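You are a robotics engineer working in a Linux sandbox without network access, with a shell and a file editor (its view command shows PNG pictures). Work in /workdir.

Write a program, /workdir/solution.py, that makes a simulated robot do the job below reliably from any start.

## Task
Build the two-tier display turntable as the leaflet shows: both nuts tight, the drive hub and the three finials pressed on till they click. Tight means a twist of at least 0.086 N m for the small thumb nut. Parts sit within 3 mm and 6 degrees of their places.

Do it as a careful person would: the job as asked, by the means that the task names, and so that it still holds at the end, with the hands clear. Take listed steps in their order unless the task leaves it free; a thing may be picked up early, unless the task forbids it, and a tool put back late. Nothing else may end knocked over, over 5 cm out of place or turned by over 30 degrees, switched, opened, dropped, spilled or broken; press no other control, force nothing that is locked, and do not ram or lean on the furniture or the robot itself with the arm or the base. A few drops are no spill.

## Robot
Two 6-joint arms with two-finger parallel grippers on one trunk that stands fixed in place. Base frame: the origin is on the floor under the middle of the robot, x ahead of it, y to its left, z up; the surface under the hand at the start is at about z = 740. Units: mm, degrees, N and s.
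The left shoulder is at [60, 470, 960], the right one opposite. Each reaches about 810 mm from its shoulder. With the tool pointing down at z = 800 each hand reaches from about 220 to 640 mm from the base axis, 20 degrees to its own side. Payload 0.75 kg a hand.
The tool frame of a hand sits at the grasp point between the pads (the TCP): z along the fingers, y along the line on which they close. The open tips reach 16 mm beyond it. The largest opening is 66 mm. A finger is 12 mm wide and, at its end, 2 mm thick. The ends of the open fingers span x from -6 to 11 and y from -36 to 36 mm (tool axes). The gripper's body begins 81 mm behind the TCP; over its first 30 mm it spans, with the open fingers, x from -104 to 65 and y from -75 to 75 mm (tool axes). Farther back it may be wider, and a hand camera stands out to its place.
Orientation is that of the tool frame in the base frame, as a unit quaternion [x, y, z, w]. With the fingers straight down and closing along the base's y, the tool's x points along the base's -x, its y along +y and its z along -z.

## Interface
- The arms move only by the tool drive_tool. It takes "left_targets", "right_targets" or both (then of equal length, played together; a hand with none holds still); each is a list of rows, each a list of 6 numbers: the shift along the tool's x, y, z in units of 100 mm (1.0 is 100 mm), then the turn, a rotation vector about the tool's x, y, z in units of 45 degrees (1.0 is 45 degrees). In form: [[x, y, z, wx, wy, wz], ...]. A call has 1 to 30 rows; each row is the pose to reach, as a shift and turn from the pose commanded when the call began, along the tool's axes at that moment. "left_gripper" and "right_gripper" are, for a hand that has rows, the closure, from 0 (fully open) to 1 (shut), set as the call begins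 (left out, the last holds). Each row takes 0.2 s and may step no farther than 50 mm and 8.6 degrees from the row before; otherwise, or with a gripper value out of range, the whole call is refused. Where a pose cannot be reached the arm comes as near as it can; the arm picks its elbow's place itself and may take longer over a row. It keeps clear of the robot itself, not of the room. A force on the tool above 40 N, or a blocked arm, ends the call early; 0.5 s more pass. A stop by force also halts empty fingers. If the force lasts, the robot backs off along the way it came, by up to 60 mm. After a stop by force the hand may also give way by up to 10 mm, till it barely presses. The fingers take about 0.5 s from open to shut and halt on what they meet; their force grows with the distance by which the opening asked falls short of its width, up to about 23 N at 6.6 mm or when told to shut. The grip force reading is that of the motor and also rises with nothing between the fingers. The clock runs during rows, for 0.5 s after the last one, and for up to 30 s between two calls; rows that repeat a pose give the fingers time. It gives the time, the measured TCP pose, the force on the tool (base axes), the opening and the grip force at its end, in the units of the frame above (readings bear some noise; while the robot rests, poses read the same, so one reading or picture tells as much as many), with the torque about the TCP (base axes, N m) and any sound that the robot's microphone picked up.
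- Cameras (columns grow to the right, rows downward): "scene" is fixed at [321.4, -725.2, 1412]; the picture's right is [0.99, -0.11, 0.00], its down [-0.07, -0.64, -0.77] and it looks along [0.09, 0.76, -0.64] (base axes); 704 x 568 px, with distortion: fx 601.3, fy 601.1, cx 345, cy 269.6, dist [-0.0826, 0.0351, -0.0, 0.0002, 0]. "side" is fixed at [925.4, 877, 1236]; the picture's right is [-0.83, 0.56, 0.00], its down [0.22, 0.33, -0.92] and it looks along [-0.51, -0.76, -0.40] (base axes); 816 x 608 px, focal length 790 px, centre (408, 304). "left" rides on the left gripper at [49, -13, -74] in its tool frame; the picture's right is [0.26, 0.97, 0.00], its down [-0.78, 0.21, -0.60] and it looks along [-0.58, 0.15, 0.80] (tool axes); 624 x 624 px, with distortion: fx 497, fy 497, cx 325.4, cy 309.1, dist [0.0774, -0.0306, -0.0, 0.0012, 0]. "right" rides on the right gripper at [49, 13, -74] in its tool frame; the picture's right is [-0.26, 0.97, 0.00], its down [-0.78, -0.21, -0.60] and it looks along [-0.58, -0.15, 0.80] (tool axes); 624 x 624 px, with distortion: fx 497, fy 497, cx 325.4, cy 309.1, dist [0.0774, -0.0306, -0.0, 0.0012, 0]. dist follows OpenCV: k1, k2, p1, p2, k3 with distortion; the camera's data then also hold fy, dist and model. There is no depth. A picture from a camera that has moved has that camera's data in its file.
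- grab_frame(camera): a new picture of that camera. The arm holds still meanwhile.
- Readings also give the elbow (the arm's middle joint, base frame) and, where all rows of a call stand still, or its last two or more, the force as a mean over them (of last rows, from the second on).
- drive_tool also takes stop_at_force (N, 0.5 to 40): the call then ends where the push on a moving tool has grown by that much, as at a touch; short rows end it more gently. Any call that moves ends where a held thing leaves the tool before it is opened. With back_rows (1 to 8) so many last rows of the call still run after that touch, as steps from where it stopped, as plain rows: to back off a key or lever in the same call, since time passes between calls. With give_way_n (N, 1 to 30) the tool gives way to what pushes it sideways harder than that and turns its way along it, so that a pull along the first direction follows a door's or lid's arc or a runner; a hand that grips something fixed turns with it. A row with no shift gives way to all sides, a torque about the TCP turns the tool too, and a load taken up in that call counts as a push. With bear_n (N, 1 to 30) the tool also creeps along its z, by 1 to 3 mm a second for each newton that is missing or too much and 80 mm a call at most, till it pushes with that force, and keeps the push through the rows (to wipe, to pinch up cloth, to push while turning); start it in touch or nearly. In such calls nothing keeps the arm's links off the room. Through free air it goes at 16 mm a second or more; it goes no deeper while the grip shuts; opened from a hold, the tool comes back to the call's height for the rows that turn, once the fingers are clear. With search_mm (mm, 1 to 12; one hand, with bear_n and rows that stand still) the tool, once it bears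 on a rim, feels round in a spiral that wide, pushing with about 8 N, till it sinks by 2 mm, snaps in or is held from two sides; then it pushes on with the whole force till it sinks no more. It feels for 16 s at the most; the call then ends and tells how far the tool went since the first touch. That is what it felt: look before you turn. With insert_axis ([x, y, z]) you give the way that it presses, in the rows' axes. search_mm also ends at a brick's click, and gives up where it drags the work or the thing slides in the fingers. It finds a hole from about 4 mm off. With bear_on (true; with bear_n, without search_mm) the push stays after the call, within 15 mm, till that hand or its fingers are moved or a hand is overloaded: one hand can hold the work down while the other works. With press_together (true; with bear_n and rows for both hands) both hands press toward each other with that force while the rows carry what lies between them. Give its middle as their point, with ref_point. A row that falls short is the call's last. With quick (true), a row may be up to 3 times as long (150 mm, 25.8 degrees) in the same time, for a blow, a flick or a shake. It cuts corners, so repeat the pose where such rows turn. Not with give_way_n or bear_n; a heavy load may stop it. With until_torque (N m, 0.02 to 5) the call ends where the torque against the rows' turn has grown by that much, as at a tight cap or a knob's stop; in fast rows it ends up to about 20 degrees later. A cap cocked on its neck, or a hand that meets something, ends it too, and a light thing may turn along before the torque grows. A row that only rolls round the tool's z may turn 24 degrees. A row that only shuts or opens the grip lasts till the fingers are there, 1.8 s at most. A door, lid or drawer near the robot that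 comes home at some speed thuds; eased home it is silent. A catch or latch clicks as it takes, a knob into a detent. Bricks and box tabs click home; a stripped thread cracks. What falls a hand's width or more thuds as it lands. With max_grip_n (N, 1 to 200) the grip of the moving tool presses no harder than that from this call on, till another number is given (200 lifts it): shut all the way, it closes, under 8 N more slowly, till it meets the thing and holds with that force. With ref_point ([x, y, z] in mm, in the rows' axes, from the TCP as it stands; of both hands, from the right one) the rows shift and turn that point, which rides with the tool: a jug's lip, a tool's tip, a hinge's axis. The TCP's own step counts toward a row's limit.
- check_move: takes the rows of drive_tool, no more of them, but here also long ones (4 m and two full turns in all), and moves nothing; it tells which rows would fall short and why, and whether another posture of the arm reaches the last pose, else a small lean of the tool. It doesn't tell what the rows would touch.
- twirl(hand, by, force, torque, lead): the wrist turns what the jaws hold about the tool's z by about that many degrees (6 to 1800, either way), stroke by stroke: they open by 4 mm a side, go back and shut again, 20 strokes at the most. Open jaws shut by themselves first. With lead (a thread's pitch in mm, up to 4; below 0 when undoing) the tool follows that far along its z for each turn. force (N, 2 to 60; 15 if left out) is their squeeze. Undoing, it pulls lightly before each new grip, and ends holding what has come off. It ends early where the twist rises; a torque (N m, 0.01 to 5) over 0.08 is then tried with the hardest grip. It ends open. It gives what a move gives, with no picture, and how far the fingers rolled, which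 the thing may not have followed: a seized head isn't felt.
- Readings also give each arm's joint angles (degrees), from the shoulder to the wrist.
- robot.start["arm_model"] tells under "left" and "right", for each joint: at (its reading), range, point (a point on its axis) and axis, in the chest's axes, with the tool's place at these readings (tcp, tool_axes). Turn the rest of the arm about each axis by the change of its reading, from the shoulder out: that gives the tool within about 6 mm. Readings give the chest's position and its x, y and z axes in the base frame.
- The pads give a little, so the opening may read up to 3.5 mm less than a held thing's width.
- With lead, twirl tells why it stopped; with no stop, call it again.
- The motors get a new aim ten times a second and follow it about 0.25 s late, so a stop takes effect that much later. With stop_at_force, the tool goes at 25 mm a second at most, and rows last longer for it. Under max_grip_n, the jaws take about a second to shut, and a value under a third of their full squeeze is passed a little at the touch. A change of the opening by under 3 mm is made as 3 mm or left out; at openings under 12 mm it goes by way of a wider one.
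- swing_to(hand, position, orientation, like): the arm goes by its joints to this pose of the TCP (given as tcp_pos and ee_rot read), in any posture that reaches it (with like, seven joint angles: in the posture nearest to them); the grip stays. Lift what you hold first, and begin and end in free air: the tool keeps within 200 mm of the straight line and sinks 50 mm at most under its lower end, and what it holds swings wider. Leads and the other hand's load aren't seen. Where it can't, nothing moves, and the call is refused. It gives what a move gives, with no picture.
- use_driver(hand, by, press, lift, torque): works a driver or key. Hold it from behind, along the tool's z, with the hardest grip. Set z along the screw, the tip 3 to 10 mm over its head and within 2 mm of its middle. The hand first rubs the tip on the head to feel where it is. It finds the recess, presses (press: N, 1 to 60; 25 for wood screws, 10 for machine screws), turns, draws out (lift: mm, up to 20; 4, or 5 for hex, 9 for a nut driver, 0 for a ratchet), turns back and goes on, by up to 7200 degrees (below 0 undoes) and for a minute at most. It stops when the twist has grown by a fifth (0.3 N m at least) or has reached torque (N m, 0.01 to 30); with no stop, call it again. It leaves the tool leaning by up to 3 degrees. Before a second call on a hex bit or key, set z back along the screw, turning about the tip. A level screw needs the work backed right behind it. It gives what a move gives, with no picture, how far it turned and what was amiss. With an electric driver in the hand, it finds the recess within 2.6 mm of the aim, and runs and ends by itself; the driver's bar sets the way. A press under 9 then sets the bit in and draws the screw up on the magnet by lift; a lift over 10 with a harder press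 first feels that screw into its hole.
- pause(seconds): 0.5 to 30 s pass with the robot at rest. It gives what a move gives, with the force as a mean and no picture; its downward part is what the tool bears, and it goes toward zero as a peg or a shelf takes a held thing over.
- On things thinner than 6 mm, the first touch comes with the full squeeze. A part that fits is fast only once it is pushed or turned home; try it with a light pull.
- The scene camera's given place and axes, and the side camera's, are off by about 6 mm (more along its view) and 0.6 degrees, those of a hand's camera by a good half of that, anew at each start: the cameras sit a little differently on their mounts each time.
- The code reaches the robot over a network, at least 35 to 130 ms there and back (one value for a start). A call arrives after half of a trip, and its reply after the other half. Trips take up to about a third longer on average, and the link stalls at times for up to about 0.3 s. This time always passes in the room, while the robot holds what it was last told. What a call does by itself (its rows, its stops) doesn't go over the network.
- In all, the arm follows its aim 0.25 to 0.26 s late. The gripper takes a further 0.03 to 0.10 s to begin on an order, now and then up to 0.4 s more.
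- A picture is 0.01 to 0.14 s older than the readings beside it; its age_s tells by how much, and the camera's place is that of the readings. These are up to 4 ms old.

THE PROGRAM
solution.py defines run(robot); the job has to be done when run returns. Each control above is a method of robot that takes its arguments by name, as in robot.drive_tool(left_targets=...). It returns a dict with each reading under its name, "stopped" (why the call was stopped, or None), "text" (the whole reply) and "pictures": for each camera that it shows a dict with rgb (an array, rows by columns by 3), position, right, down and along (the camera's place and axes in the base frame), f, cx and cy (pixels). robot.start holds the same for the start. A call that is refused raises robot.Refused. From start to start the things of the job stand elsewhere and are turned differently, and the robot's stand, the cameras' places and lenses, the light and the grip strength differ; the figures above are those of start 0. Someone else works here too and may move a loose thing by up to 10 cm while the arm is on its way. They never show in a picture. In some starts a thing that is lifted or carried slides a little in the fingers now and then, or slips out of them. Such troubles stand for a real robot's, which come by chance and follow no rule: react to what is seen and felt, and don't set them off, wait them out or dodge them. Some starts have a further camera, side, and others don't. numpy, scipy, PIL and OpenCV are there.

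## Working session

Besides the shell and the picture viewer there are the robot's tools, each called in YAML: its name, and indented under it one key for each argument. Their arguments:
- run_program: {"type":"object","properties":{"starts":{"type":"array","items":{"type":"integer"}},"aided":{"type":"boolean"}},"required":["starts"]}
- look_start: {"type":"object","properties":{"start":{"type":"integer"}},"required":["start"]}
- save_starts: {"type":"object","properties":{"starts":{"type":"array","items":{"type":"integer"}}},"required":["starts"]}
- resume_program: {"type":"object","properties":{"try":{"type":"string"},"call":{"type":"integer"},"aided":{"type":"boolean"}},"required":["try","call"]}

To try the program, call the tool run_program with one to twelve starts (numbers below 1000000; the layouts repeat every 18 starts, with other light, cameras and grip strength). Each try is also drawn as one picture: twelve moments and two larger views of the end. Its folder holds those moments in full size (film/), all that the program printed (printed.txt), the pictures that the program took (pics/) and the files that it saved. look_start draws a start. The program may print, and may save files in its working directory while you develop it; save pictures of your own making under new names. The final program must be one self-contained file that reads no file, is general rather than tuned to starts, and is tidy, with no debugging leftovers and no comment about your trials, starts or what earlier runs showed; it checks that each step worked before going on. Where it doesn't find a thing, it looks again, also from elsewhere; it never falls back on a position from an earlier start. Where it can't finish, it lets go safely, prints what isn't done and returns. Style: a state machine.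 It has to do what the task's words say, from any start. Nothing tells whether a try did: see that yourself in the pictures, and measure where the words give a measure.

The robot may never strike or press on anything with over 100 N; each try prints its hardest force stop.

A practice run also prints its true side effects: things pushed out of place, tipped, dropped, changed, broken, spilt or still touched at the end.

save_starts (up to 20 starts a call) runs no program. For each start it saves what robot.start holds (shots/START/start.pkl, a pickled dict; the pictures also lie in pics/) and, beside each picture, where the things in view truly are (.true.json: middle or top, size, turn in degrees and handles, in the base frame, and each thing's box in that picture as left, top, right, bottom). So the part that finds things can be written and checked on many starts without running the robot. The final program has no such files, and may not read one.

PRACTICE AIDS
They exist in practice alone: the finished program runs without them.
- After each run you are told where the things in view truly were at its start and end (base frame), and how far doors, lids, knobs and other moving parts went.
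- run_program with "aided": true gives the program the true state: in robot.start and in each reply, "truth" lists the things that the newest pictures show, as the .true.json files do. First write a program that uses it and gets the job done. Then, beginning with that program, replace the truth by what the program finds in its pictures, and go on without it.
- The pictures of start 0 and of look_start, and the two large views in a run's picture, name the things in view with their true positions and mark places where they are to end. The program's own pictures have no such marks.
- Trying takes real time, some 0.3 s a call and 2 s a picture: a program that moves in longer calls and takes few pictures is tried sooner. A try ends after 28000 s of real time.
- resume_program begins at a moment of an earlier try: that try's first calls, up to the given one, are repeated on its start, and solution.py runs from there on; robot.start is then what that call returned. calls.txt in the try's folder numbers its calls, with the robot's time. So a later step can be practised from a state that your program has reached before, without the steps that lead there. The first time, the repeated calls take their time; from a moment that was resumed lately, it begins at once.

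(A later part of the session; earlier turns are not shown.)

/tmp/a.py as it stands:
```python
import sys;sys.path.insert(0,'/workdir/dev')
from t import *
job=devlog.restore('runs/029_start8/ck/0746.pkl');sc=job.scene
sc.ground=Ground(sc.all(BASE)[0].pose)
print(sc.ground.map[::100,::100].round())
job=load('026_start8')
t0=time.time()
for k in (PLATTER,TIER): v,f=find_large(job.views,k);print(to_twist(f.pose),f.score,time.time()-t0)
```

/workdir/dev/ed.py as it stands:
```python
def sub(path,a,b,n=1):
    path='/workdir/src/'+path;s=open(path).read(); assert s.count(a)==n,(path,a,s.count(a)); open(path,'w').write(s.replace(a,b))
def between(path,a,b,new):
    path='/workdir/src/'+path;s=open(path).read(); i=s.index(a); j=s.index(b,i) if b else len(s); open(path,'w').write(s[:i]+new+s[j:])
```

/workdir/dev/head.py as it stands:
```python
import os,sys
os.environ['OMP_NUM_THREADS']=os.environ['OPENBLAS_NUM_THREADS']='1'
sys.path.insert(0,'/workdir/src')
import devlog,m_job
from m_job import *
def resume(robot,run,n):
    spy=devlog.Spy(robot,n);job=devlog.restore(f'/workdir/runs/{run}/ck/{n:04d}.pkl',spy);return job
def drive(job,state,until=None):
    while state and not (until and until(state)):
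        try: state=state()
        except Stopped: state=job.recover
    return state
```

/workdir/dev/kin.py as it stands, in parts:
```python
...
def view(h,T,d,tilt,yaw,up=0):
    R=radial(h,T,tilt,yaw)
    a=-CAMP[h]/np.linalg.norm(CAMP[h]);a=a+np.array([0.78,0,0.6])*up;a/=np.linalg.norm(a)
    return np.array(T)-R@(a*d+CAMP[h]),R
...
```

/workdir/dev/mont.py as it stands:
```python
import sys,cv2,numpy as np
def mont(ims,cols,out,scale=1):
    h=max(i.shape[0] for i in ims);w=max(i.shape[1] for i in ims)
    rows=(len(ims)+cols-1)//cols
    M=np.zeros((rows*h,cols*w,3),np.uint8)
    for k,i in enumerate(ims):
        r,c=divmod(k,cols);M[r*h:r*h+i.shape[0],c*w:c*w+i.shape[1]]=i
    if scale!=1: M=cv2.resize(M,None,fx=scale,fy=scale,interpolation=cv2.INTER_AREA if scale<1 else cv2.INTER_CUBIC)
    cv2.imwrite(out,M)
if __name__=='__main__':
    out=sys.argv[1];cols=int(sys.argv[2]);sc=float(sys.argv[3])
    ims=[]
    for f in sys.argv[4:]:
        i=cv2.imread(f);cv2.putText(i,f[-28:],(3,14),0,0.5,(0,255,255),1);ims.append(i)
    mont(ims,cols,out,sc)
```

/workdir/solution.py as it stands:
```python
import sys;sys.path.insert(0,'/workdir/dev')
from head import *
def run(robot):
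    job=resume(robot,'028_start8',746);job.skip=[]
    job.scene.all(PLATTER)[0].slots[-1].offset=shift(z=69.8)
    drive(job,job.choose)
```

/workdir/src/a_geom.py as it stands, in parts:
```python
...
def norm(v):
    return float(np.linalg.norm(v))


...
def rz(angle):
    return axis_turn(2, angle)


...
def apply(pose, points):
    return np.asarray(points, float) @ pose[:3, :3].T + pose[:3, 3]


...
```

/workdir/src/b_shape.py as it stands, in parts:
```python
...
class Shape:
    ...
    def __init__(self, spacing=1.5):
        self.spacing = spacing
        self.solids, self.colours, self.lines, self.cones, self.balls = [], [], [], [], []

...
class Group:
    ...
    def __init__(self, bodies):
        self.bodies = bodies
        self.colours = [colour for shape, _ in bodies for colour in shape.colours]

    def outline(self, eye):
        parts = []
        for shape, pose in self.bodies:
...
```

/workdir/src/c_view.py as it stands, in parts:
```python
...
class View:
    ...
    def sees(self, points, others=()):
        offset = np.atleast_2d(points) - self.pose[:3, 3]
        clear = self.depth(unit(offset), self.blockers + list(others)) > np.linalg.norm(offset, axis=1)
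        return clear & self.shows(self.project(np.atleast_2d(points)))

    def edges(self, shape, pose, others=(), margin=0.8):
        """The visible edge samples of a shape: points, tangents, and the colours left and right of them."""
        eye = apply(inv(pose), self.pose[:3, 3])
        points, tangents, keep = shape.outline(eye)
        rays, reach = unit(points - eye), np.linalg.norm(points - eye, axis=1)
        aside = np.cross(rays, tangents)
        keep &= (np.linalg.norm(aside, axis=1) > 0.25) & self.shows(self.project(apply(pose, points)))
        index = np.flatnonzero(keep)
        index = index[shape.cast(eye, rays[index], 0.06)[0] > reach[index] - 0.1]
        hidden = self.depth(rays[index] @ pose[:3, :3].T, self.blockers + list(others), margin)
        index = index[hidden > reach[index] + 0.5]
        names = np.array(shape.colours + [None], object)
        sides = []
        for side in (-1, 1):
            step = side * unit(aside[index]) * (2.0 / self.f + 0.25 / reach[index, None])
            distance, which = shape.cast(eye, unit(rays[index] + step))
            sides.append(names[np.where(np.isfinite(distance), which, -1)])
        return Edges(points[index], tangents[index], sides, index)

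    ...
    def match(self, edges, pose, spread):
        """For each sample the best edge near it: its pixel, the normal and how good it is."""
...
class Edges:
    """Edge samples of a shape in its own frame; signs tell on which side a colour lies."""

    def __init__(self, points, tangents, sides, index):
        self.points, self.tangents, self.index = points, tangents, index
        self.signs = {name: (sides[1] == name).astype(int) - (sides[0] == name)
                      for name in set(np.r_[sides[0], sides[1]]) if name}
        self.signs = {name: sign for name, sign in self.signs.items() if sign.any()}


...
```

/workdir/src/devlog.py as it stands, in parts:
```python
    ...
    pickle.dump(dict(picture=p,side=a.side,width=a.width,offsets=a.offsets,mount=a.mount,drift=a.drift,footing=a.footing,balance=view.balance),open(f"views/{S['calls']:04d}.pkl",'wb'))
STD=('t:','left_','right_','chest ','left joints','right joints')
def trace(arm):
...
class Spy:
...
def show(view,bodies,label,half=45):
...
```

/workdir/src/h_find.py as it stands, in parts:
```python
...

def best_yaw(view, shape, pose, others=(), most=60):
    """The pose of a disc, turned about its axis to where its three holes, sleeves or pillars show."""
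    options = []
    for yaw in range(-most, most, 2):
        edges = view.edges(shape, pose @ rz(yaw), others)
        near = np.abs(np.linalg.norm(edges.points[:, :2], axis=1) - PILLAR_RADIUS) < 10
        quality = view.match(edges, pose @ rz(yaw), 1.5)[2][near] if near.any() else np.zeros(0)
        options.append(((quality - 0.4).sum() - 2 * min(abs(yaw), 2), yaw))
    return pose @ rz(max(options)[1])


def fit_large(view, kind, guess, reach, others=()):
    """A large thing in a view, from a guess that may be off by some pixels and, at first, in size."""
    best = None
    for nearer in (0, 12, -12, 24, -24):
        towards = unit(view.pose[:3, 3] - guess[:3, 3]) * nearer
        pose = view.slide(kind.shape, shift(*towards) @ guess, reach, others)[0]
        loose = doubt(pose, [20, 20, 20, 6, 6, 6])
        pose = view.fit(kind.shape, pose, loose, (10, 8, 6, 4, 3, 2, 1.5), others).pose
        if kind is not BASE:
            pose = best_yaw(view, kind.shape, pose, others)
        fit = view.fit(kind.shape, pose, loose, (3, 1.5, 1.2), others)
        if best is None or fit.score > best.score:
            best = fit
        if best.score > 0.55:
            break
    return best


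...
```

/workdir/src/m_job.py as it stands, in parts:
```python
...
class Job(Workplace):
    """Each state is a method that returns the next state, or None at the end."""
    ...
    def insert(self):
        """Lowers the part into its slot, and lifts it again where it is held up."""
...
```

```bash
cd /workdir && export OMP_NUM_THREADS=1 && cat > /tmp/e.py <<'E'
import sys;sys.path.insert(0,'/workdir/dev')
from ed import *
between('h_find.py','def best_yaw(','def fit_large(','''def best_yaw(view, shape, pose, others=(), most=60):
    """The pose of a disc, turned about its axis to where its three holes, sleeves or pillars show."""
    marks = shape.edges[np.abs(np.linalg.norm(shape.edges[:, :2], axis=1) - PILLAR_RADIUS) < 10]
    yaws = np.arange(-most, most, 2)
    marks = (marks[::len(marks) // 400 + 1].reshape(-1, 3) @ rz(-yaws)[:, :3, :3]).reshape(-1, 6)
    edges = Edges(marks[:, :3], marks[:, 3:], [np.full(len(marks), None)] * 2)
    quality = view.match(edges, pose, 1.5)[2] * view.sees(apply(pose, edges.points), others)
    return pose @ rz(yaws[(quality.reshape(len(yaws), -1).sum(1) + 4 * (yaws == 0)).argmax()])


''')
sub('c_view.py','return Edges(points[index], tangents[index], sides, index)','return Edges(points[index], tangents[index], sides)')
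sub('c_view.py','''    def __init__(self, points, tangents, sides, index):
        self.points, self.tangents, self.index = points, tangents, index''','''    def __init__(self, points, tangents, sides):
        self.points, self.tangents = points, tangents''')
sub('b_shape.py','''for colour in shape.colours]
''','''for colour in shape.colours]
        self.edges = np.concatenate([np.c_[apply(pose, shape.edges[:, :3]), shape.edges[:, 3:] @ pose[:3, :3].T]
                                     for shape, pose in bodies])
''')
E
python /tmp/e.py; grep -n "\.index" src/*.py; sed -i 's/^print(sc.ground.*//' /tmp/a.py; python /tmp/a.py
```

```text
src/g_world.py:43:            costs[[arm.side for arm in arms].index(side)] += 1 + 4 * (np.abs(holds - hold)[:, :3, :3].max((1, 2)) < 0.2)
src/h_find.py:139:    arm_of = np.array([arms.index(view.arm) for view, _, _ in sightings])
src/h_find.py:140:    mark_of = [landmarks.index(thing) for _, thing, _ in sightings]
large platter 0 0.78 0.68 542 [490.8  688.3  754.75   0.2    0.13 -51.64]
[490.8  688.3  754.75   0.2    0.13 -51.64] 0.68365096306609 5.0642688274383545
large tier 15 0.64 0.8 351 [594.36  -7.22 762.41  -0.15  -0.09   0.49]
[594.36  -7.22 762.41  -0.15  -0.09   0.49] 0.7997823564416058 9.682279586791992
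```

View /workdir/dev/v/leaf.png

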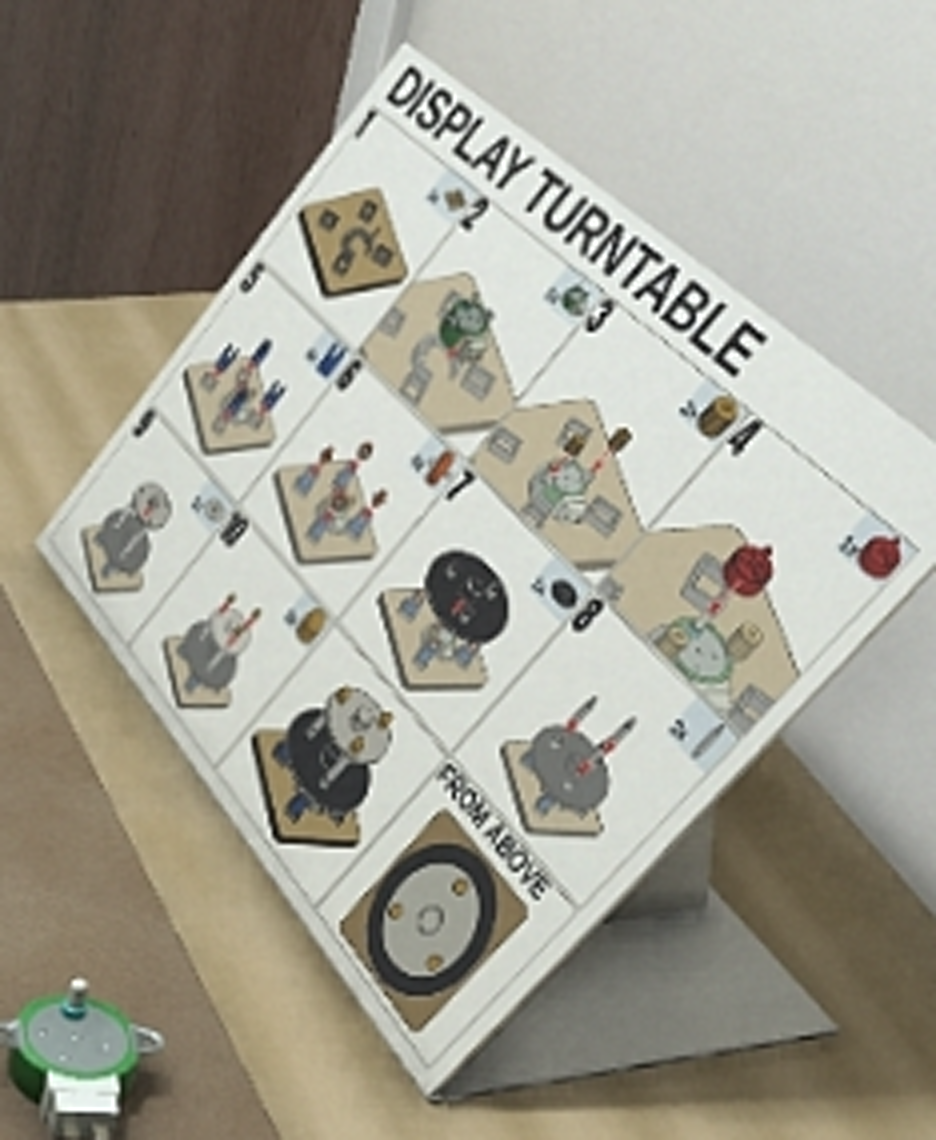

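```bash
cd /workdir && cat > dev/full.py <<'E'
import sys;sys.path.insert(0,'/workdir/dev')
from head import *
def run(robot):
    job=Job(devlog.Spy(robot))
    drive(job,job.survey)
E
cp dev/full.py solution.py
```

```text
(no output)
```

run_program:
  starts: [2,4,7,8]

```text
start 2: the program ran to its end; ended at 871 s after 583 calls; force stops 2, the hardest at 40 N; side effects: none; picture: runs/030_start2/film.png
truly, at the start (base frame, mm): green gear motor middle [540.0, -36.0, 767.0], turned -90.0 degrees; roller bracket middle [242.0, 32.0, 766.0], turned 30.0 degrees; orange roller middle [315.0, -15.0, 762.0], turned 174.0 degrees; roller bracket middle [340.0, 509.0, 766.0], turned -2.0 degrees; orange roller middle [315.0, -73.0, 762.0], turned 174.0 degrees; roller bracket middle [271.0, 388.0, 766.0], turned -174.0 degrees; orange roller middle [315.0, -131.0, 762.0], turned 174.0 degrees; roller bracket middle [307.0, 288.0, 766.0], turned 88.0 degrees; orange roller middle [315.0, -189.0, 762.0], turned 174.0 degrees; black platter middle [534.0, 397.0, 771.0], turned 158.0 degrees; pillar middle [455.0, -10.0, 788.0], turned -90.0 degrees; pillar middle [455.0, -60.0, 788.0], turned -90.0 degrees; pillar middle [455.0, -110.0, 788.0], turned -90.0 degrees; white upper tier middle [545.0, -170.0, 771.0], turned -90.0 degrees; small thumb nut middle [376.0, 11.0, 755.0], turned 146.0 degrees; small thumb nut middle [391.0, -22.0, 755.0], turned 8.0 degrees
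truly, at the end (base frame, mm): green gear motor middle [439.0, 116.0, 779.0], turned -90.0 degrees; roller bracket middle [242.0, 32.0, 766.0], turned 30.0 degrees; orange roller middle [315.0, -15.0, 762.0], turned 115.0 degrees; roller bracket middle [340.0, 509.0, 766.0], turned -2.0 degrees; orange roller middle [315.0, -73.0, 762.0], turned 115.0 degrees; roller bracket middle [271.0, 388.0, 766.0], turned -174.0 degrees; orange roller middle [315.0, -131.0, 762.0], turned 115.0 degrees; roller bracket middle [307.0, 288.0, 766.0], turned 89.0 degrees; orange roller middle [315.0, -189.0, 762.0], turned 115.0 degrees; black platter middle [534.0, 397.0, 771.0], turned 158.0 degrees; pillar middle [455.0, -10.0, 788.0], turned -91.0 degrees; pillar middle [455.0, -60.0, 788.0], turned -90.0 degrees; pillar middle [455.0, -110.0, 788.0], turned -90.0 degrees; white upper tier middle [545.0, -170.0, 771.0], turned -90.0 degrees; small thumb nut middle [468.0, 127.0, 787.0], turned -150.0 degrees; small thumb nut middle [411.0, 127.0, 787.0], turned -8.0 degrees
Not done: 1 of 1 hub parts are not in place and fast.
Not done: 4 of 4 bracket parts are not in place and fast.
Not done: 4 of 4 roller parts are not in place and fast.
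Not done: 1 of 1 platter parts are not in place and fast.
Not done: 3 of 3 pillar parts are not in place and fast.
Not done: 1 of 1 tier parts are not in place and fast.
Not done: 3 of 3 finial parts are not in place and fast.

start 4: the program ran to its end; ended at 1697 s after 1161 calls; force stops 0; side effects: none; picture: runs/030_start4/film.png
truly, at the start (base frame, mm): green gear motor middle [540.0, 64.0, 767.0], turned -90.0 degrees; roller bracket middle [584.0, 257.0, 766.0], turned -67.0 degrees; orange roller middle [315.0, 85.0, 762.0], turned 177.0 degrees; roller bracket middle [410.0, 432.0, 766.0], turned -56.0 degrees; orange roller middle [315.0, 27.0, 762.0], turned 177.0 degrees; roller bracket middle [277.0, 342.0, 766.0], turned 90.0 degrees; orange roller middle [315.0, -31.0, 762.0], turned 177.0 degrees; roller bracket middle [327.0, 648.0, 766.0], turned -173.0 degrees; orange roller middle [315.0, -89.0, 762.0], turned 177.0 degrees; black platter middle [471.0, 609.0, 766.0], turned 10.0 degrees; pillar middle [455.0, 90.0, 788.0], turned -90.0 degrees; pillar middle [455.0, 40.0, 788.0], turned -90.0 degrees; pillar middle [455.0, -10.0, 788.0], turned -90.0 degrees; white upper tier middle [545.0, -70.0, 771.0], turned -90.0 degrees; small thumb nut middle [408.0, 88.0, 755.0], turned -23.0 degrees; small thumb nut middle [356.0, -70.0, 755.0], turned 6.0 degrees
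truly, at the end (base frame, mm): green gear motor middle [439.0, 215.0, 779.0], turned -90.0 degrees; roller bracket middle [488.0, 288.0, 778.0], turned -134.0 degrees; orange roller middle [488.0, 288.0, 791.0], turned -43.0 degrees; roller bracket middle [488.0, 192.0, 778.0], turned -45.0 degrees; orange roller middle [391.0, 191.0, 791.0], turned 135.0 degrees; roller bracket middle [391.0, 191.0, 778.0], turned 45.0 degrees; orange roller middle [392.0, 287.0, 791.0], turned 45.0 degrees; roller bracket middle [392.0, 288.0, 778.0], turned 135.0 degrees; orange roller middle [489.0, 191.0, 791.0], turned -135.0 degrees; black platter middle [440.0, 239.0, 813.0], turned 14.0 degrees; pillar middle [490.0, 225.0, 848.0], turned -59.0 degrees; pillar middle [268.0, 170.0, 757.0], turned 70.0 degrees; pillar middle [373.0, 278.0, 817.0], turned -158.0 degrees; white upper tier middle [545.0, -70.0, 771.0], turned -90.0 degrees; small thumb nut middle [468.0, 226.0, 787.0], turned -30.0 degrees; small thumb nut middle [411.0, 226.0, 787.0], turned 67.0 degrees
Not done: 2 of 3 pillar parts are not in place and fast.
Not done: 1 of 1 tier parts are not in place and fast.
Not done: 3 of 3 finial parts are not in place and fast.

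start 7: the program ran to its end; ended at 1335 s after 960 calls; force stops 0; side effects: none; picture: runs/030_start7/film.png
truly, at the start (base frame, mm): green gear motor middle [639.0, 219.0, 767.0], turned -77.0 degrees; roller bracket middle [313.0, 508.0, 766.0], turned -49.0 degrees; orange roller middle [365.0, 35.0, 762.0], turned -173.0 degrees; roller bracket middle [455.0, 351.0, 766.0], turned 131.0 degrees; orange roller middle [365.0, -23.0, 762.0], turned -173.0 degrees; roller bracket middle [296.0, 290.0, 766.0], turned 72.0 degrees; orange roller middle [365.0, -81.0, 762.0], turned -173.0 degrees; roller bracket middle [578.0, 333.0, 766.0], turned -92.0 degrees; orange roller middle [365.0, -139.0, 762.0], turned -173.0 degrees; black platter middle [551.0, 515.0, 768.0], turned -157.0 degrees; pillar middle [505.0, 40.0, 788.0], turned -90.0 degrees; pillar middle [505.0, -10.0, 788.0], turned -90.0 degrees; pillar middle [505.0, -60.0, 788.0], turned -90.0 degrees; white upper tier middle [595.0, -120.0, 771.0], turned -90.0 degrees; small thumb nut middle [310.0, 15.0, 755.0], turned -73.0 degrees; small thumb nut middle [434.0, 39.0, 755.0], turned 31.0 degrees
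truly, at the end (base frame, mm): green gear motor middle [489.0, 165.0, 779.0], turned -90.0 degrees; roller bracket middle [442.0, 238.0, 778.0], turned -45.0 degrees; orange roller middle [443.0, 237.0, 791.0], turned 109.0 degrees; roller bracket middle [538.0, 142.0, 778.0], turned 135.0 degrees; orange roller middle [538.0, 238.0, 791.0], turned -45.0 degrees; roller bracket middle [538.0, 238.0, 778.0], turned 45.0 degrees; orange roller middle [538.0, 141.0, 791.0], turned 94.0 degrees; roller bracket middle [441.0, 142.0, 778.0], turned -135.0 degrees; orange roller middle [365.0, -139.0, 762.0], turned 127.0 degrees; black platter middle [551.0, 515.0, 768.0], turned -157.0 degrees; pillar middle [505.0, 40.0, 788.0], turned -90.0 degrees; pillar middle [505.0, -10.0, 788.0], turned -90.0 degrees; pillar middle [505.0, -60.0, 788.0], turned -90.0 degrees; white upper tier middle [595.0, -120.0, 771.0], turned -90.0 degrees; small thumb nut middle [461.0, 176.0, 787.0], turned -21.0 degrees; small thumb nut middle [518.0, 176.0, 787.0], turned 72.0 degrees
Not done: 1 of 4 roller parts are not in place and fast.
Not done: 1 of 1 platter parts are not in place and fast.
Not done: 3 of 3 pillar parts are not in place and fast.
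Not done: 1 of 1 tier parts are not in place and fast.
Not done: 3 of 3 finial parts are not in place and fast.

start 8: the program ran to its end; ended at 1482 s after 1239 calls; force stops 1, the hardest at 40 N; side effects: sp finial2 on the floor; picture: runs/030_start8/film.png
truly, at the start (base frame, mm): green gear motor middle [590.0, 114.0, 767.0], turned -90.0 degrees; roller bracket middle [619.0, 384.0, 766.0], turned 107.0 degrees; orange roller middle [365.0, 135.0, 762.0], turned -170.0 degrees; roller bracket middle [364.0, 335.0, 766.0], turned 81.0 degrees; orange roller middle [365.0, 77.0, 762.0], turned -170.0 degrees; roller bracket middle [372.0, 516.0, 766.0], turned -170.0 degrees; orange roller middle [365.0, 19.0, 762.0], turned -170.0 degrees; roller bracket middle [352.0, 573.0, 766.0], turned -54.0 degrees; orange roller middle [365.0, -39.0, 762.0], turned -170.0 degrees; black platter middle [499.0, 676.0, 765.0], turned 98.0 degrees; pillar middle [505.0, 140.0, 788.0], turned -90.0 degrees; pillar middle [505.0, 90.0, 788.0], turned -90.0 degrees; pillar middle [505.0, 40.0, 788.0], turned -90.0 degrees; white upper tier middle [595.0, -20.0, 771.0], turned -90.0 degrees; small thumb nut middle [297.0, 305.0, 755.0], turned -16.0 degrees; small thumb nut middle [366.0, 178.0, 755.0], turned -127.0 degrees
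truly, at the end (base frame, mm): green gear motor middle [490.0, 265.0, 779.0], turned -90.0 degrees; roller bracket middle [539.0, 338.0, 778.0], turned 45.0 degrees; orange roller middle [443.0, 338.0, 791.0], turned -136.0 degrees; roller bracket middle [442.0, 338.0, 778.0], turned 134.0 degrees; orange roller middle [442.0, 242.0, 791.0], turned -47.0 degrees; roller bracket middle [538.0, 241.0, 778.0], turned 134.0 degrees; orange roller middle [539.0, 337.0, 791.0], turned 135.0 degrees; roller bracket middle [442.0, 242.0, 778.0], turned -136.0 degrees; orange roller middle [539.0, 240.0, 791.0], turned 44.0 degrees; black platter middle [491.0, 289.0, 813.0], turned -12.0 degrees; pillar middle [504.0, 340.0, 848.0], turned -69.0 degrees; pillar middle [531.0, 255.0, 848.0], turned -91.0 degrees; pillar middle [441.0, 274.0, 848.0], turned 18.0 degrees; white upper tier middle [496.0, 291.0, 888.0], turned -13.0 degrees; small thumb nut middle [461.0, 276.0, 787.0], turned -4.0 degrees; small thumb nut middle [519.0, 276.0, 787.0], turned -134.0 degrees
Not done: 2 of 3 finial parts are not in place and fast.
```

```bash
cd /workdir; cat > dev/ev.sh <<'E'
#!/bin/bash
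# key events only
grep -E "plan|LOSE|DROP|PUT BACK|BLOCKED|NOT SEATED|RECOVER|REPLY|REFUSED|found" /workdir/runs/$1/log.txt | grep -v "torque" | sed -e 's/ [0-9]*s [0-9]*r\]/]/' -e 's/  */ /g' -e 's/\.\([] ]\)/\1/g' -e 's/ True//' -e 's/costs //' | awk -v a=${2:-64} -v b=${3:-99999} '{n=substr($1,2)+0; if(n>=a&&n<=b)print}' | cut -c1-${W:-110}
E
cat > dev/lg.sh <<'E'
#!/bin/bash
# compact log: lg.sh run from to
grep -v "large\|^ \[\|calibrated" /workdir/runs/$1/log.txt | sed -e 's/ [0-9]*s [0-9]*r\]/]/' -e 's/np.float64//g' -e 's/  */ /g' -e 's/\(\.[0-9][0-9]\)[0-9]*/\1/g' | awk -v a=${2:-0} -v b=${3:-99999} '{n=substr($1,2)+0; if(n>=a&&n<=b)print}' | cut -c1-${W:-150} | awk '/ (step|creep|again|press) /{sub(/^\[[0-9]*\]/,""); printf "%s;",$0; p=1; next} {if(p)print ""; p=0; print}'
E
chmod +x dev/*.sh; dev/ev.sh 030_start8 500; tail -1 runs/030_start8/log.txt
```

```text
[517] plan roller [363 87 762] left to [438 253 790] 0.0 0.2 tilt 0
[558] plan roller [364 29 762] left to [533 351 789] 0.0 0.1 tilt 0
[598] plan roller [363 145 761] left to [437 349 789] 0.1 0.0 tilt 0
[636] plan roller [365 -29 762] left to [534 254 789] 0.6 0.6 tilt 15
[675] plan platter [491 688 762] left to [486 302 802] 0.0 0.0 tilt 0
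[713] plan pillar [503 151 787] left to [485 354 808] 0.1 0.0 tilt 0
[752] plan pillar [503 102 787] left to [531 276 807] 0.4 0.1 tilt 5
[794] plan pillar [504 52 787] left to [441 274 807] 0.8 0.6 tilt 15
[816] PUT BACK 4
[838] plan pillar [503 53 788] left to [441 275 807] 2.6 0.6 tilt 15
[884] plan tier [594 -7 770] left to [486 302 871] 9.2 5.7 tilt 45
[927] plan finial [ 361 -110 759] left to [531 277 875] 3.9 2.7 tilt 25
[978] REPLY swing_to None ['heard: snap']
[982] plan finial [667 126 757] left to [482 354 876] 8.8 5.3 tilt 35
[1032] REPLY swing_to None ['heard: pop']
[1036] REPLY swing_to None ['heard: thud, thud']
[1037] REPLY drive_tool None ['heard: thud']
[1210] REPLY swing_to stopped (left hand): the force on the tool passed its limit at 40 N (the readings are fr
[1210] RECOVER
[1211] REPLY swing_to None ['stops so far: 1, the hardest at 40 N']
[1212] REPLY swing_to None ['stops so far: 1, the hardest at 40 N']
[1213] REPLY swing_to None ['stops so far: 1, the hardest at 40 N']
[1214] REPLY swing_to None ['stops so far: 1, the hardest at 40 N']
[1215] REPLY drive_tool None ['stops so far: 1, the hardest at 40 N']
[1217] REPLY drive_tool None ['stops so far: 1, the hardest at 40 N']
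[1219] REPLY drive_tool None ['stops so far: 1, the hardest at 40 N']
[1221] REPLY drive_tool None ['stops so far: 1, the hardest at 40 N']
[1222] REPLY drive_tool None ['stops so far: 1, the hardest at 40 N']
[1224] REPLY swing_to None ['stops so far: 1, the hardest at 40 N']
[1225] REPLY swing_to None ['stops so far: 1, the hardest at 40 N']
[1226] REPLY swing_to None ['stops so far: 1, the hardest at 40 N']
[1227] REPLY swing_to None ['stops so far: 1, the hardest at 40 N']
[1228] REPLY swing_to None ['stops so far: 1, the hardest at 40 N']
[1229] REPLY swing_to None ['stops so far: 1, the hardest at 40 N']
[1230] REPLY swing_to None ['stops so far: 1, the hardest at 40 N']
[1231] REPLY swing_to None ['stops so far: 1, the hardest at 40 N']
[1232] REPLY swing_to None ['stops so far: 1, the hardest at 40 N']
[1233] REPLY swing_to None ['stops so far: 1, the hardest at 40 N']
[1234] REPLY swing_to None ['stops so far: 1, the hardest at 40 N']
[1235] REPLY swing_to None ['stops so far: 1, the hardest at 40 N']
[1236] REPLY swing_to None ['stops so far: 1, the hardest at 40 N']
[1237] REPLY swing_to None ['stops so far: 1, the hardest at 40 N']
[1238] REPLY swing_to None ['stops so far: 1, the hardest at 40 N']
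[1239] REPLY drive_tool None ['stops so far: 1, the hardest at 40 N']
[1239 1482s 2146r] REPLY drive_tool None ['stops so far: 1, the hardest at 40 N']
```

View /workdir/runs/030_start8/film.png

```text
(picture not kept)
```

```bash
cd /workdir && sed -i "s/STD=('t:',/STD=('stops so far','t:',/" src/devlog.py; dev/lg.sh 030_start8 808 818; dev/lg.sh 030_start8 884 1042
```

```text
 creep 0.0 [10.86 0.81]; creep 0 [6.92 0.81]; creep 0 [3.3 1.07]; creep 0 [0.28 0.75];
[816] held 0.78 [-0.55 -0.45 0.93 -0.41 -0.11 0.11]
[816] anchor platter 0.36 290 [ 0.32 0.61 0.02 -0.39 0.1 -19.55]
[816] PUT BACK 4
[818] held 0.59 [ 0.21 -0.05 -0.3 0.15 -0.07 -0.04]
[884] anchor platter 0.51 250 [ 0.29 -0.19 0.48 -0.22 -0.1 -0.5 ]
[884] gauge pillar 0.38 58 [ 0.15 -0.22 0.86] [ 0.01 -0.27 0. ]
[884] plan tier [594. -7. 770.] left to [486. 302. 871.] True costs 9.2 5.7 tilt 45
[886] anchor platter 0.57 687 [ 0.29 -0.31 -0.71 -0.07 0.03 0.38]
[888] anchor platter 0.55 625 [ 0.19 -0. -0.18 -0.02 -0.03 -0.04]
[890] relocate tier 0.68 202 [ 0.19 -0.23 -0.38 -0.17 0.41 0.08]
 step 32.0 [32.96 1.02]; step 24 [23.48 1.12];
[893] relocate tier 0.63 187 [ 0.01 -0.03 -0.08 0. -0.02 -0.02]
 creep 0.0 [15.15 0.79]; creep 0 [7.65 0.28]; creep 0 [0.43 0.52];
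[896] grip at [0.43 0.52]
[897] gripped 30.7 32
[902] held 0.78 [ 0.03 -0.25 0.08 0.04 0.1 -0.07]
[902] anchor platter 0.0 0 [ 0. -0. 0.41 0.39 0.06 0. ]
 step 25.0 [23.98 0.72]; step 19.0 [18.56 0.26];
[905] held 0.78 [ 0. -0. -0. -0. -0.01 -0. ]
[905] anchor platter 0.0 0 [ 0. -0. 0.41 0.39 0.06 0. ]
 step 16.0 [15.17 1.1 ]; again [16.11 1.21]; again [16.38 0.42]; creep 0.0 [14.38 0.19]; creep 0 [11.65 0.4 ]; creep 0 [8.86 0.17]; creep 0 [7.09 1.45]; creep 0 [4.8 0.7]; creep 0 [1.7 0.5]; creep 0 [1.7 0.47]; creep 2.5 [1.43 0.35]; creep 5.0 [1.55 1.38]; creep 7.5 [1.53 2.09];
[920] inserted [0.73 2.09]
[927] anchor platter 0.64 251 [-0.66 -0.83 0.14 0.34 0.16 0.25]
[927] gauge tier 0.42 282 [-0.15 0.33 1.04] [0.02 0.07 0.66]
[927] plan finial [ 361. -110. 759.] left to [531. 277. 875.] True costs 3.9 2.7 tilt 25
[929] relocate finial 0.46 75 [-0.74 -0.3 0.54 0.04 0.17 0. ]
 step 32.0 [33.7 0.62]; step 18.6 [19.37 0.39];
[932] relocate finial 0.44 73 [-0.14 0.04 0.21 -0.12 0. 0. ]
 creep 0.0 [11.5 0.51]; creep 0 [3.9 0.1]; creep 0 [-0.2 0.88];
[935] grip at [-0.2 0.88]
[936] gripped 17.2 17.9
[941] held 0.83 [-1.39 -0.1 2.29 0.22 1.3 -0.1 ]
[941] anchor platter 0.68 99 [ 0.28 -0.47 0.67 0.02 -0.1 0.56]
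 step 20.4 [19.81 0.38]; step 14.4 [13.71 0.34];
[945] held 0.84 [-0.11 0. 0.14 -0.07 0.15 0.03]
[945] anchor platter 0.7 82 [-0.14 -0.06 -0.19 0. -0.05 0.23]
 step 11.4 [11.67 0.49]; creep 0.0 [8.23 0.34]; creep 0 [3.93 0.41]; creep 0 [1.63 0.29]; creep 0 [1.39 1.37]; creep 2.5 [1.2 0.79]; creep 5.0 [0.89 0.13]; creep 7.5 [1.15 0.96];
[955] inserted [0.35 0.96]
[961] anchor platter 0.58 101 [-1.09 0.8 0.11 0.02 0.09 15.3 ]
[961] gauge finial 0.0 73 [0.01 0.03 2.8 ] [-0.04 0.04 0. ]
[963] anchor platter 0.63 156 [-0.03 0.11 0.21 -0.14 0.03 -6.08]
[963] gauge finial 0.01 78 [0.09 0.03 2.77] [-0.02 0.05 0. ]
[965] anchor platter 0.62 499 [ 0.15 -0.21 0.28 -0.1 -0.13 -10.05]
[965] gauge finial 0.65 46 [-0.06 -0.59 1. ] [ 1.04 -0.47 -0. ]
[967] anchor platter 0.65 162 [-0.22 0.27 -0.33 0.28 -0.01 0.67]
[967] gauge finial 0.5 68 [ 0.15 -0.81 2.06] [ 0.55 0.24 -0. ]
 step 20 [19.56 0.46]; step 9 [9.1 0.14]; step 3 [2.91 1.11]; again [3.03 0.49]; creep 0.0 [1.28 0.82]; creep 0 [1.63 0.49]; press 6.0 [-1.66 0.81] [12.7, -5.5, 15.7] [ 0. -0. 0.3 -0.1 -0.1 0. ];
[978] REPLY swing_to None ['heard: snap']
 press 9.5 [-2.32 1.06] [12.0, -5.2, 18.7] [ 0.1 -0.1 0.2 0. 0. 0. ];
[982] plan finial [667. 126. 757.] left to [482. 354. 876.] True costs 8.8 5.3 tilt 35
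[984] relocate finial 0.49 74 [ 1.05 -0.99 -1.23 -0.04 -0.1 0. ]
 step 32.0 [33.53 1.4 ]; step 18.2 [19.64 0.88];
[987] relocate finial 0.43 74 [-0.49 0.26 0.41 -0.31 -0.11 -0. ]
 creep 0.0 [12.05 0.86]; creep 0 [4.8 0.48]; creep 0 [0.18 1.59];
[990] grip at [0.18 1.59]
[991] gripped 16.8 17.9
[996] held 0.89 [-0.15 0.85 -1.62 -0.47 -1.68 0.32]
[996] anchor platter 0.67 191 [ 0.05 -0.24 0.1 -0.22 0.13 -0.44]
 step 20.4 [19.61 0.24]; step 14.4 [13.44 0.55];
[1000] held 0.9 [-0.12 0.17 0.39 0.27 -0.13 -0.18]
[1000] anchor platter 0.55 155 [ 0. -0.01 -0.06 -0.08 -0.07 5.27]
 step 11.4 [10.05 0.33]; creep 0.0 [10.05 1.36]; creep 2.5 [9.51 1.04]; creep 5.0 [8.63 1.04]; creep 7.5 [6.15 1.86]; creep 5.0 [2.1 3.17]; creep 2.5 [2.53 0.98]; creep 5.0 [2.05 0.42]; creep 7.5 [1.87 0.47];
[1011] inserted [1.07 0.47]
[1017] anchor platter 0.5 234 [ 1.95 -0.31 0.17 0.1 0.04 -0.15]
[1017] gauge finial 0.45 44 [-0.31 0.95 0.69] [-1.61 0.44 0. ]
[1020] anchor platter 0.56 355 [-0.64 0.56 -0.39 0.26 0.21 20.45]
[1020] gauge finial 0.0 69 [ 0.09 -0. 1.78] [ 0.08 -0.06 -0. ]
 step 20 [21.04 1.11]; step 9 [9.66 0.3 ]; step 3 [3.35 0.36]; creep 0.0 [1.39 0.59]; creep 0 [0.22 0.64]; press 6.0 [-7.56 3.96] [1.5, -0.3, 4.9] [-0. 0.4 0.5 -0. 0. 0. ]; press 9.5 [-16.08 6.05] [0.0, -0.6, 6.3] [-0. 0.7 0.6 0.4 0.2 0. ]; press 13.0 [-19.92 6.67] [2.6, -0.3, 21.0] [-0.1 0. 0.7 0.6 0.6 0. ]; press 16.5 [-20.61 6.5 ] [-0.2, 3.1, 28.7] [-0.2 -0.3 0.6 0.5 0.9 0. ];
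[1032] REPLY swing_to None ['heard: pop']
 press 20.0 [-26.35 9.04] [-3.1, 1.6, 20.6] [-0.2 0.1 1. 0.6 0.6 0.2];
[1036] REPLY swing_to None ['heard: thud, thud']
[1037] REPLY drive_tool None ['heard: thud']
[1038] anchor platter 0.7 313 [ 2.06 0.39 0.25 -0.08 -0.25 -36.05]
[1038] gauge finial 0.0 47 [-0.04 -0. -1.46] [-0.06 -0.01 -0. ]
 step 20 [20.15 1.16]; step 9 [9.14 0.38]; step 3 [2.86 0.68];
```

```bash
cd /workdir && ls runs/030_start8/dbg | awk '{n=substr($1,1,4)+0; if(n>=810&&n<1045)printf "%s ",$1}'
```

```text
0816_anchor.jpg 0816_held.jpg 0818_held.jpg 0823_held.jpg 0836_relocate.jpg 0838_anchor.jpg 0841_relocate.jpg 0846_relocate.jpg 0861_anchor.jpg 0861_held.jpg 0865_anchor.jpg 0865_held.jpg 0884_anchor.jpg 0884_gauge.jpg 0886_anchor.jpg 0888_anchor.jpg 0890_relocate.jpg 0893_relocate.jpg 0902_anchor.jpg 0902_held.jpg 0905_anchor.jpg 0905_held.jpg 0927_anchor.jpg 0927_gauge.jpg 0929_relocate.jpg 0932_relocate.jpg 0941_anchor.jpg 0941_held.jpg 0945_anchor.jpg 0945_held.jpg 0961_anchor.jpg 0961_gauge.jpg 0963_anchor.jpg 0963_gauge.jpg 0965_anchor.jpg 0965_gauge.jpg 0967_anchor.jpg 0967_gauge.jpg 0984_relocate.jpg 0987_relocate.jpg 0996_anchor.jpg 0996_held.jpg 1000_anchor.jpg 1000_held.jpg 1017_anchor.jpg 1017_gauge.jpg 1020_anchor.jpg 1020_gauge.jpg 1038_anchor.jpg 1038_gauge.jpg 
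```

```bash
cd /workdir/runs/030_start8/dbg && python /workdir/dev/mont.py /tmp/m.png 4 0.6 0816_anchor.jpg 0884_anchor.jpg 0888_anchor.jpg 0902_held.jpg 0927_anchor.jpg 0941_anchor.jpg 0945_anchor.jpg 0961_anchor.jpg 0963_anchor.jpg 0965_anchor.jpg 1000_anchor.jpg 1020_anchor.jpg
```

```text
(no output)
```

View /tmp/m.png

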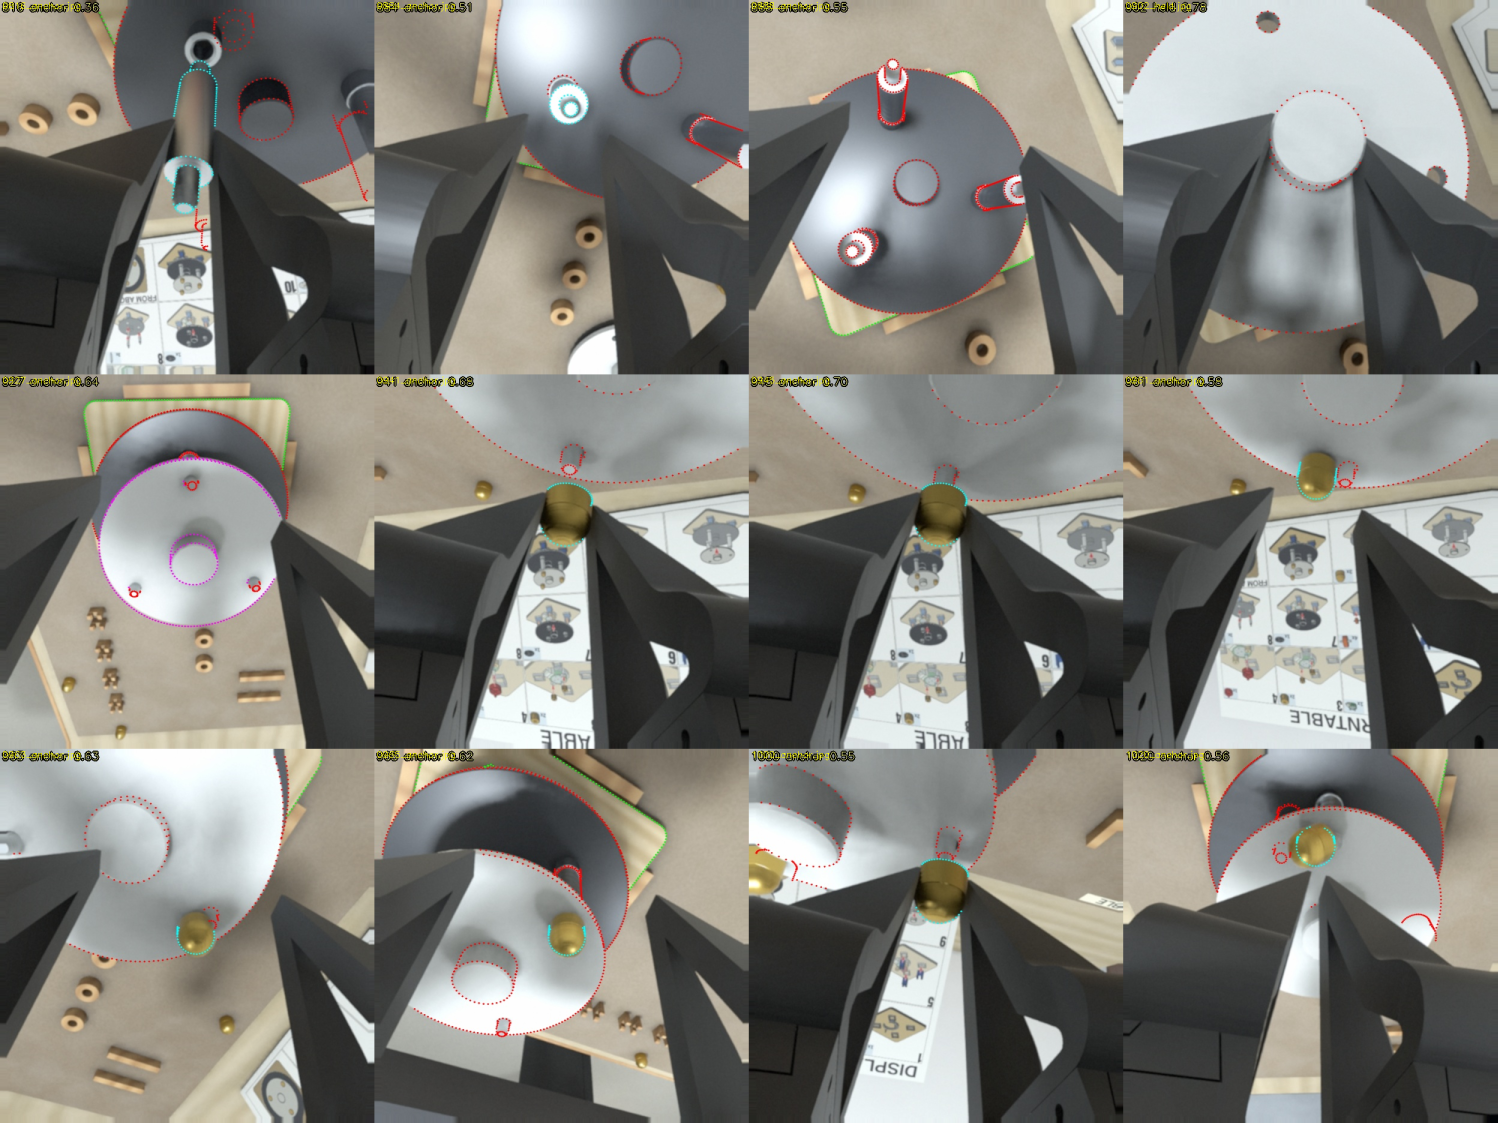

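```bash
cd /workdir && for s in 2 4 7; do echo == $s; dev/ev.sh 030_start$s | grep -v "stops so far: [0-9], the hardest at 40 N'.$" | awk '{k=$2 $3 $4 $5; if(c[k]++<3)print}' | cut -c1-100; done
```

```text
== 2
[100] plan nut [394 -18 756] left to [469 131 782] 5.4 0.1 tilt 0
[107] DROP GRASP
[112] plan nut [378 15 756] left to [469 131 782] 0.1 0.1 tilt 0
[232] plan nut [393 -18 755] left to [411 131 782] 3.9 5.2 tilt 4
[356] plan hub [585 134 757] left to [441 145 788] 2.9 1.2 tilt 20
[381] REPLY swing_to None ['heard: snap']
[441] REPLY swing_to stopped (left hand): the force on the tool passed its limit at 40 N (the readin
[441] RECOVER
[486] REPLY swing_to stopped (left hand): the force on the tool passed its limit at 40 N (the readin
[486] RECOVER
== 4
[96] plan nut [410 90 757] left to [471 228 783] 0.0 0.1 tilt 0
[205] plan nut [358 -67 757] right to [355 0 752] False 0.0 9.3 tilt 0
[238] plan nut [355 0 757] left to [412 229 783] 0.1 0.3 tilt 1
[358] plan hub [ 334 -182 759] right to [360 0 752] False 0.4 10.4 tilt 5
[385] plan hub [361 0 759] left to [441 243 789] 0.8 0.0 tilt 0
[430] REPLY swing_to None ['heard: snap']
[434] plan bracket [330 652 766] left to [394 291 763] 0.1 0.1 tilt 5
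[467] plan bracket [413 435 768] left to [490 194 763] 0.1 0.1 tilt 5
[499] plan bracket [587 259 768] left to [490 291 763] 0.2 0.1 tilt 5
[532] plan bracket [279 344 769] left to [393 194 763] 0.0 0.0 tilt 0
[559] plan roller [317 29 765] left to [394 194 793] 0.0 0.3 tilt 0
[600] plan roller [317 87 765] left to [491 290 793] 0.0 0.2 tilt 0
[637] plan roller [317 -29 765] left to [394 290 793] 0.2 0.0 tilt 0
[676] plan roller [317 -86 765] left to [490 193 793] 1.2 0.6 tilt 15
[711] plan platter [474 611 767] left to [441 243 805] 0.1 0.0 tilt 4
[750] plan pillar [457 92 790] left to [488 218 811] 0.0 0.0 tilt 0
[787] plan pillar [457 -7 790] left to [397 214 811] 1.0 0.6 tilt 15
[843] NOT SEATED
[843] plan pillar [457 42 790] left to [398 214 811] 0.3 0.3 tilt 10
[891] NOT SEATED
[891] LOSE pillar [397 216 850]
[964] plan pillar [390 248 851] left to [430 292 811] 0.0 0.0 tilt 0
[966] LOSE pillar [390 248 851]
== 7
[64] found platter [552 519 764] [-6 3 53]
[64] found motor [643 221 766] [-1 -0 13]
[64] found bracket [313 507 765] [ -0 -0 131]
[64] found bracket [580 334 765] [-0 -0 89]
[64] found bracket [456 351 765] [ -0 0 132]
[64] found bracket [297 289 767] [-0 0 72]
[64] found hub [322 144 757] [-0 -0 15]
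[64] found roller [ 370 -140 765] [-70 69 70]
[64] found roller [370 -82 764] [-70 69 70]
[64] found roller [369 -24 764] [-69 69 69]
[64] found roller [369 34 764] [-70 69 70]
[64] found finial [ 442 -198 761] [ 0 0 -11]
[64] found finial [575 69 759] [-0 0 9]
[64] found nut [438 38 756] [-0 0 -2]
[64] found nut [314 13 756] [-0 0 -4]
[64] found finial [307 96 760] [-0 -0 -2]
[64] found pillar [509 40 789] [-0 0 0]
[64] found pillar [509 -10 790] [-0 -0 1]
[64] found pillar [509 -60 790] [-0 -0 -4]
[64] plan motor [643 221 766] left to [493 176 762] 2.3 1.3 tilt 15
[101] plan nut [314 13 756] left to [464 176 781] 0.0 0.3 tilt 0
[307] plan nut [438 38 756] left to [520 176 781] 0.7 0.3 tilt 0
[411] plan hub [322 144 757] left to [491 191 788] 0.4 0.1 tilt 5
[435] BLOCKED 9.7
[449] BLOCKED 9.7
[485] REPLY swing_to None ['heard: snap']
[489] plan bracket [456 351 765] left to [541 142 761] 0.1 0.8 tilt 5
[522] plan bracket [313 507 765] left to [443 238 762] 0.1 0.1 tilt 5
[554] plan bracket [297 289 767] left to [540 238 762] 0.0 0.0 tilt 0
[586] plan bracket [580 334 765] left to [444 141 762] 0.0 0.0 tilt 0
[618] plan roller [ 370 -140 765] left to [541 143 793] 4.0 2.3 tilt 33
[623] LOSE roller [ 369 -141 765]
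[702] plan roller [370 -82 764] left to [541 143 793] 1.2 0.6 tilt 21
[736] BLOCKED 2.9
[760] plan roller [369 -24 764] left to [540 238 791] 0.7 0.2 tilt 15
[801] plan roller [369 34 764] left to [444 238 791] 0.0 0.0 tilt 0
```

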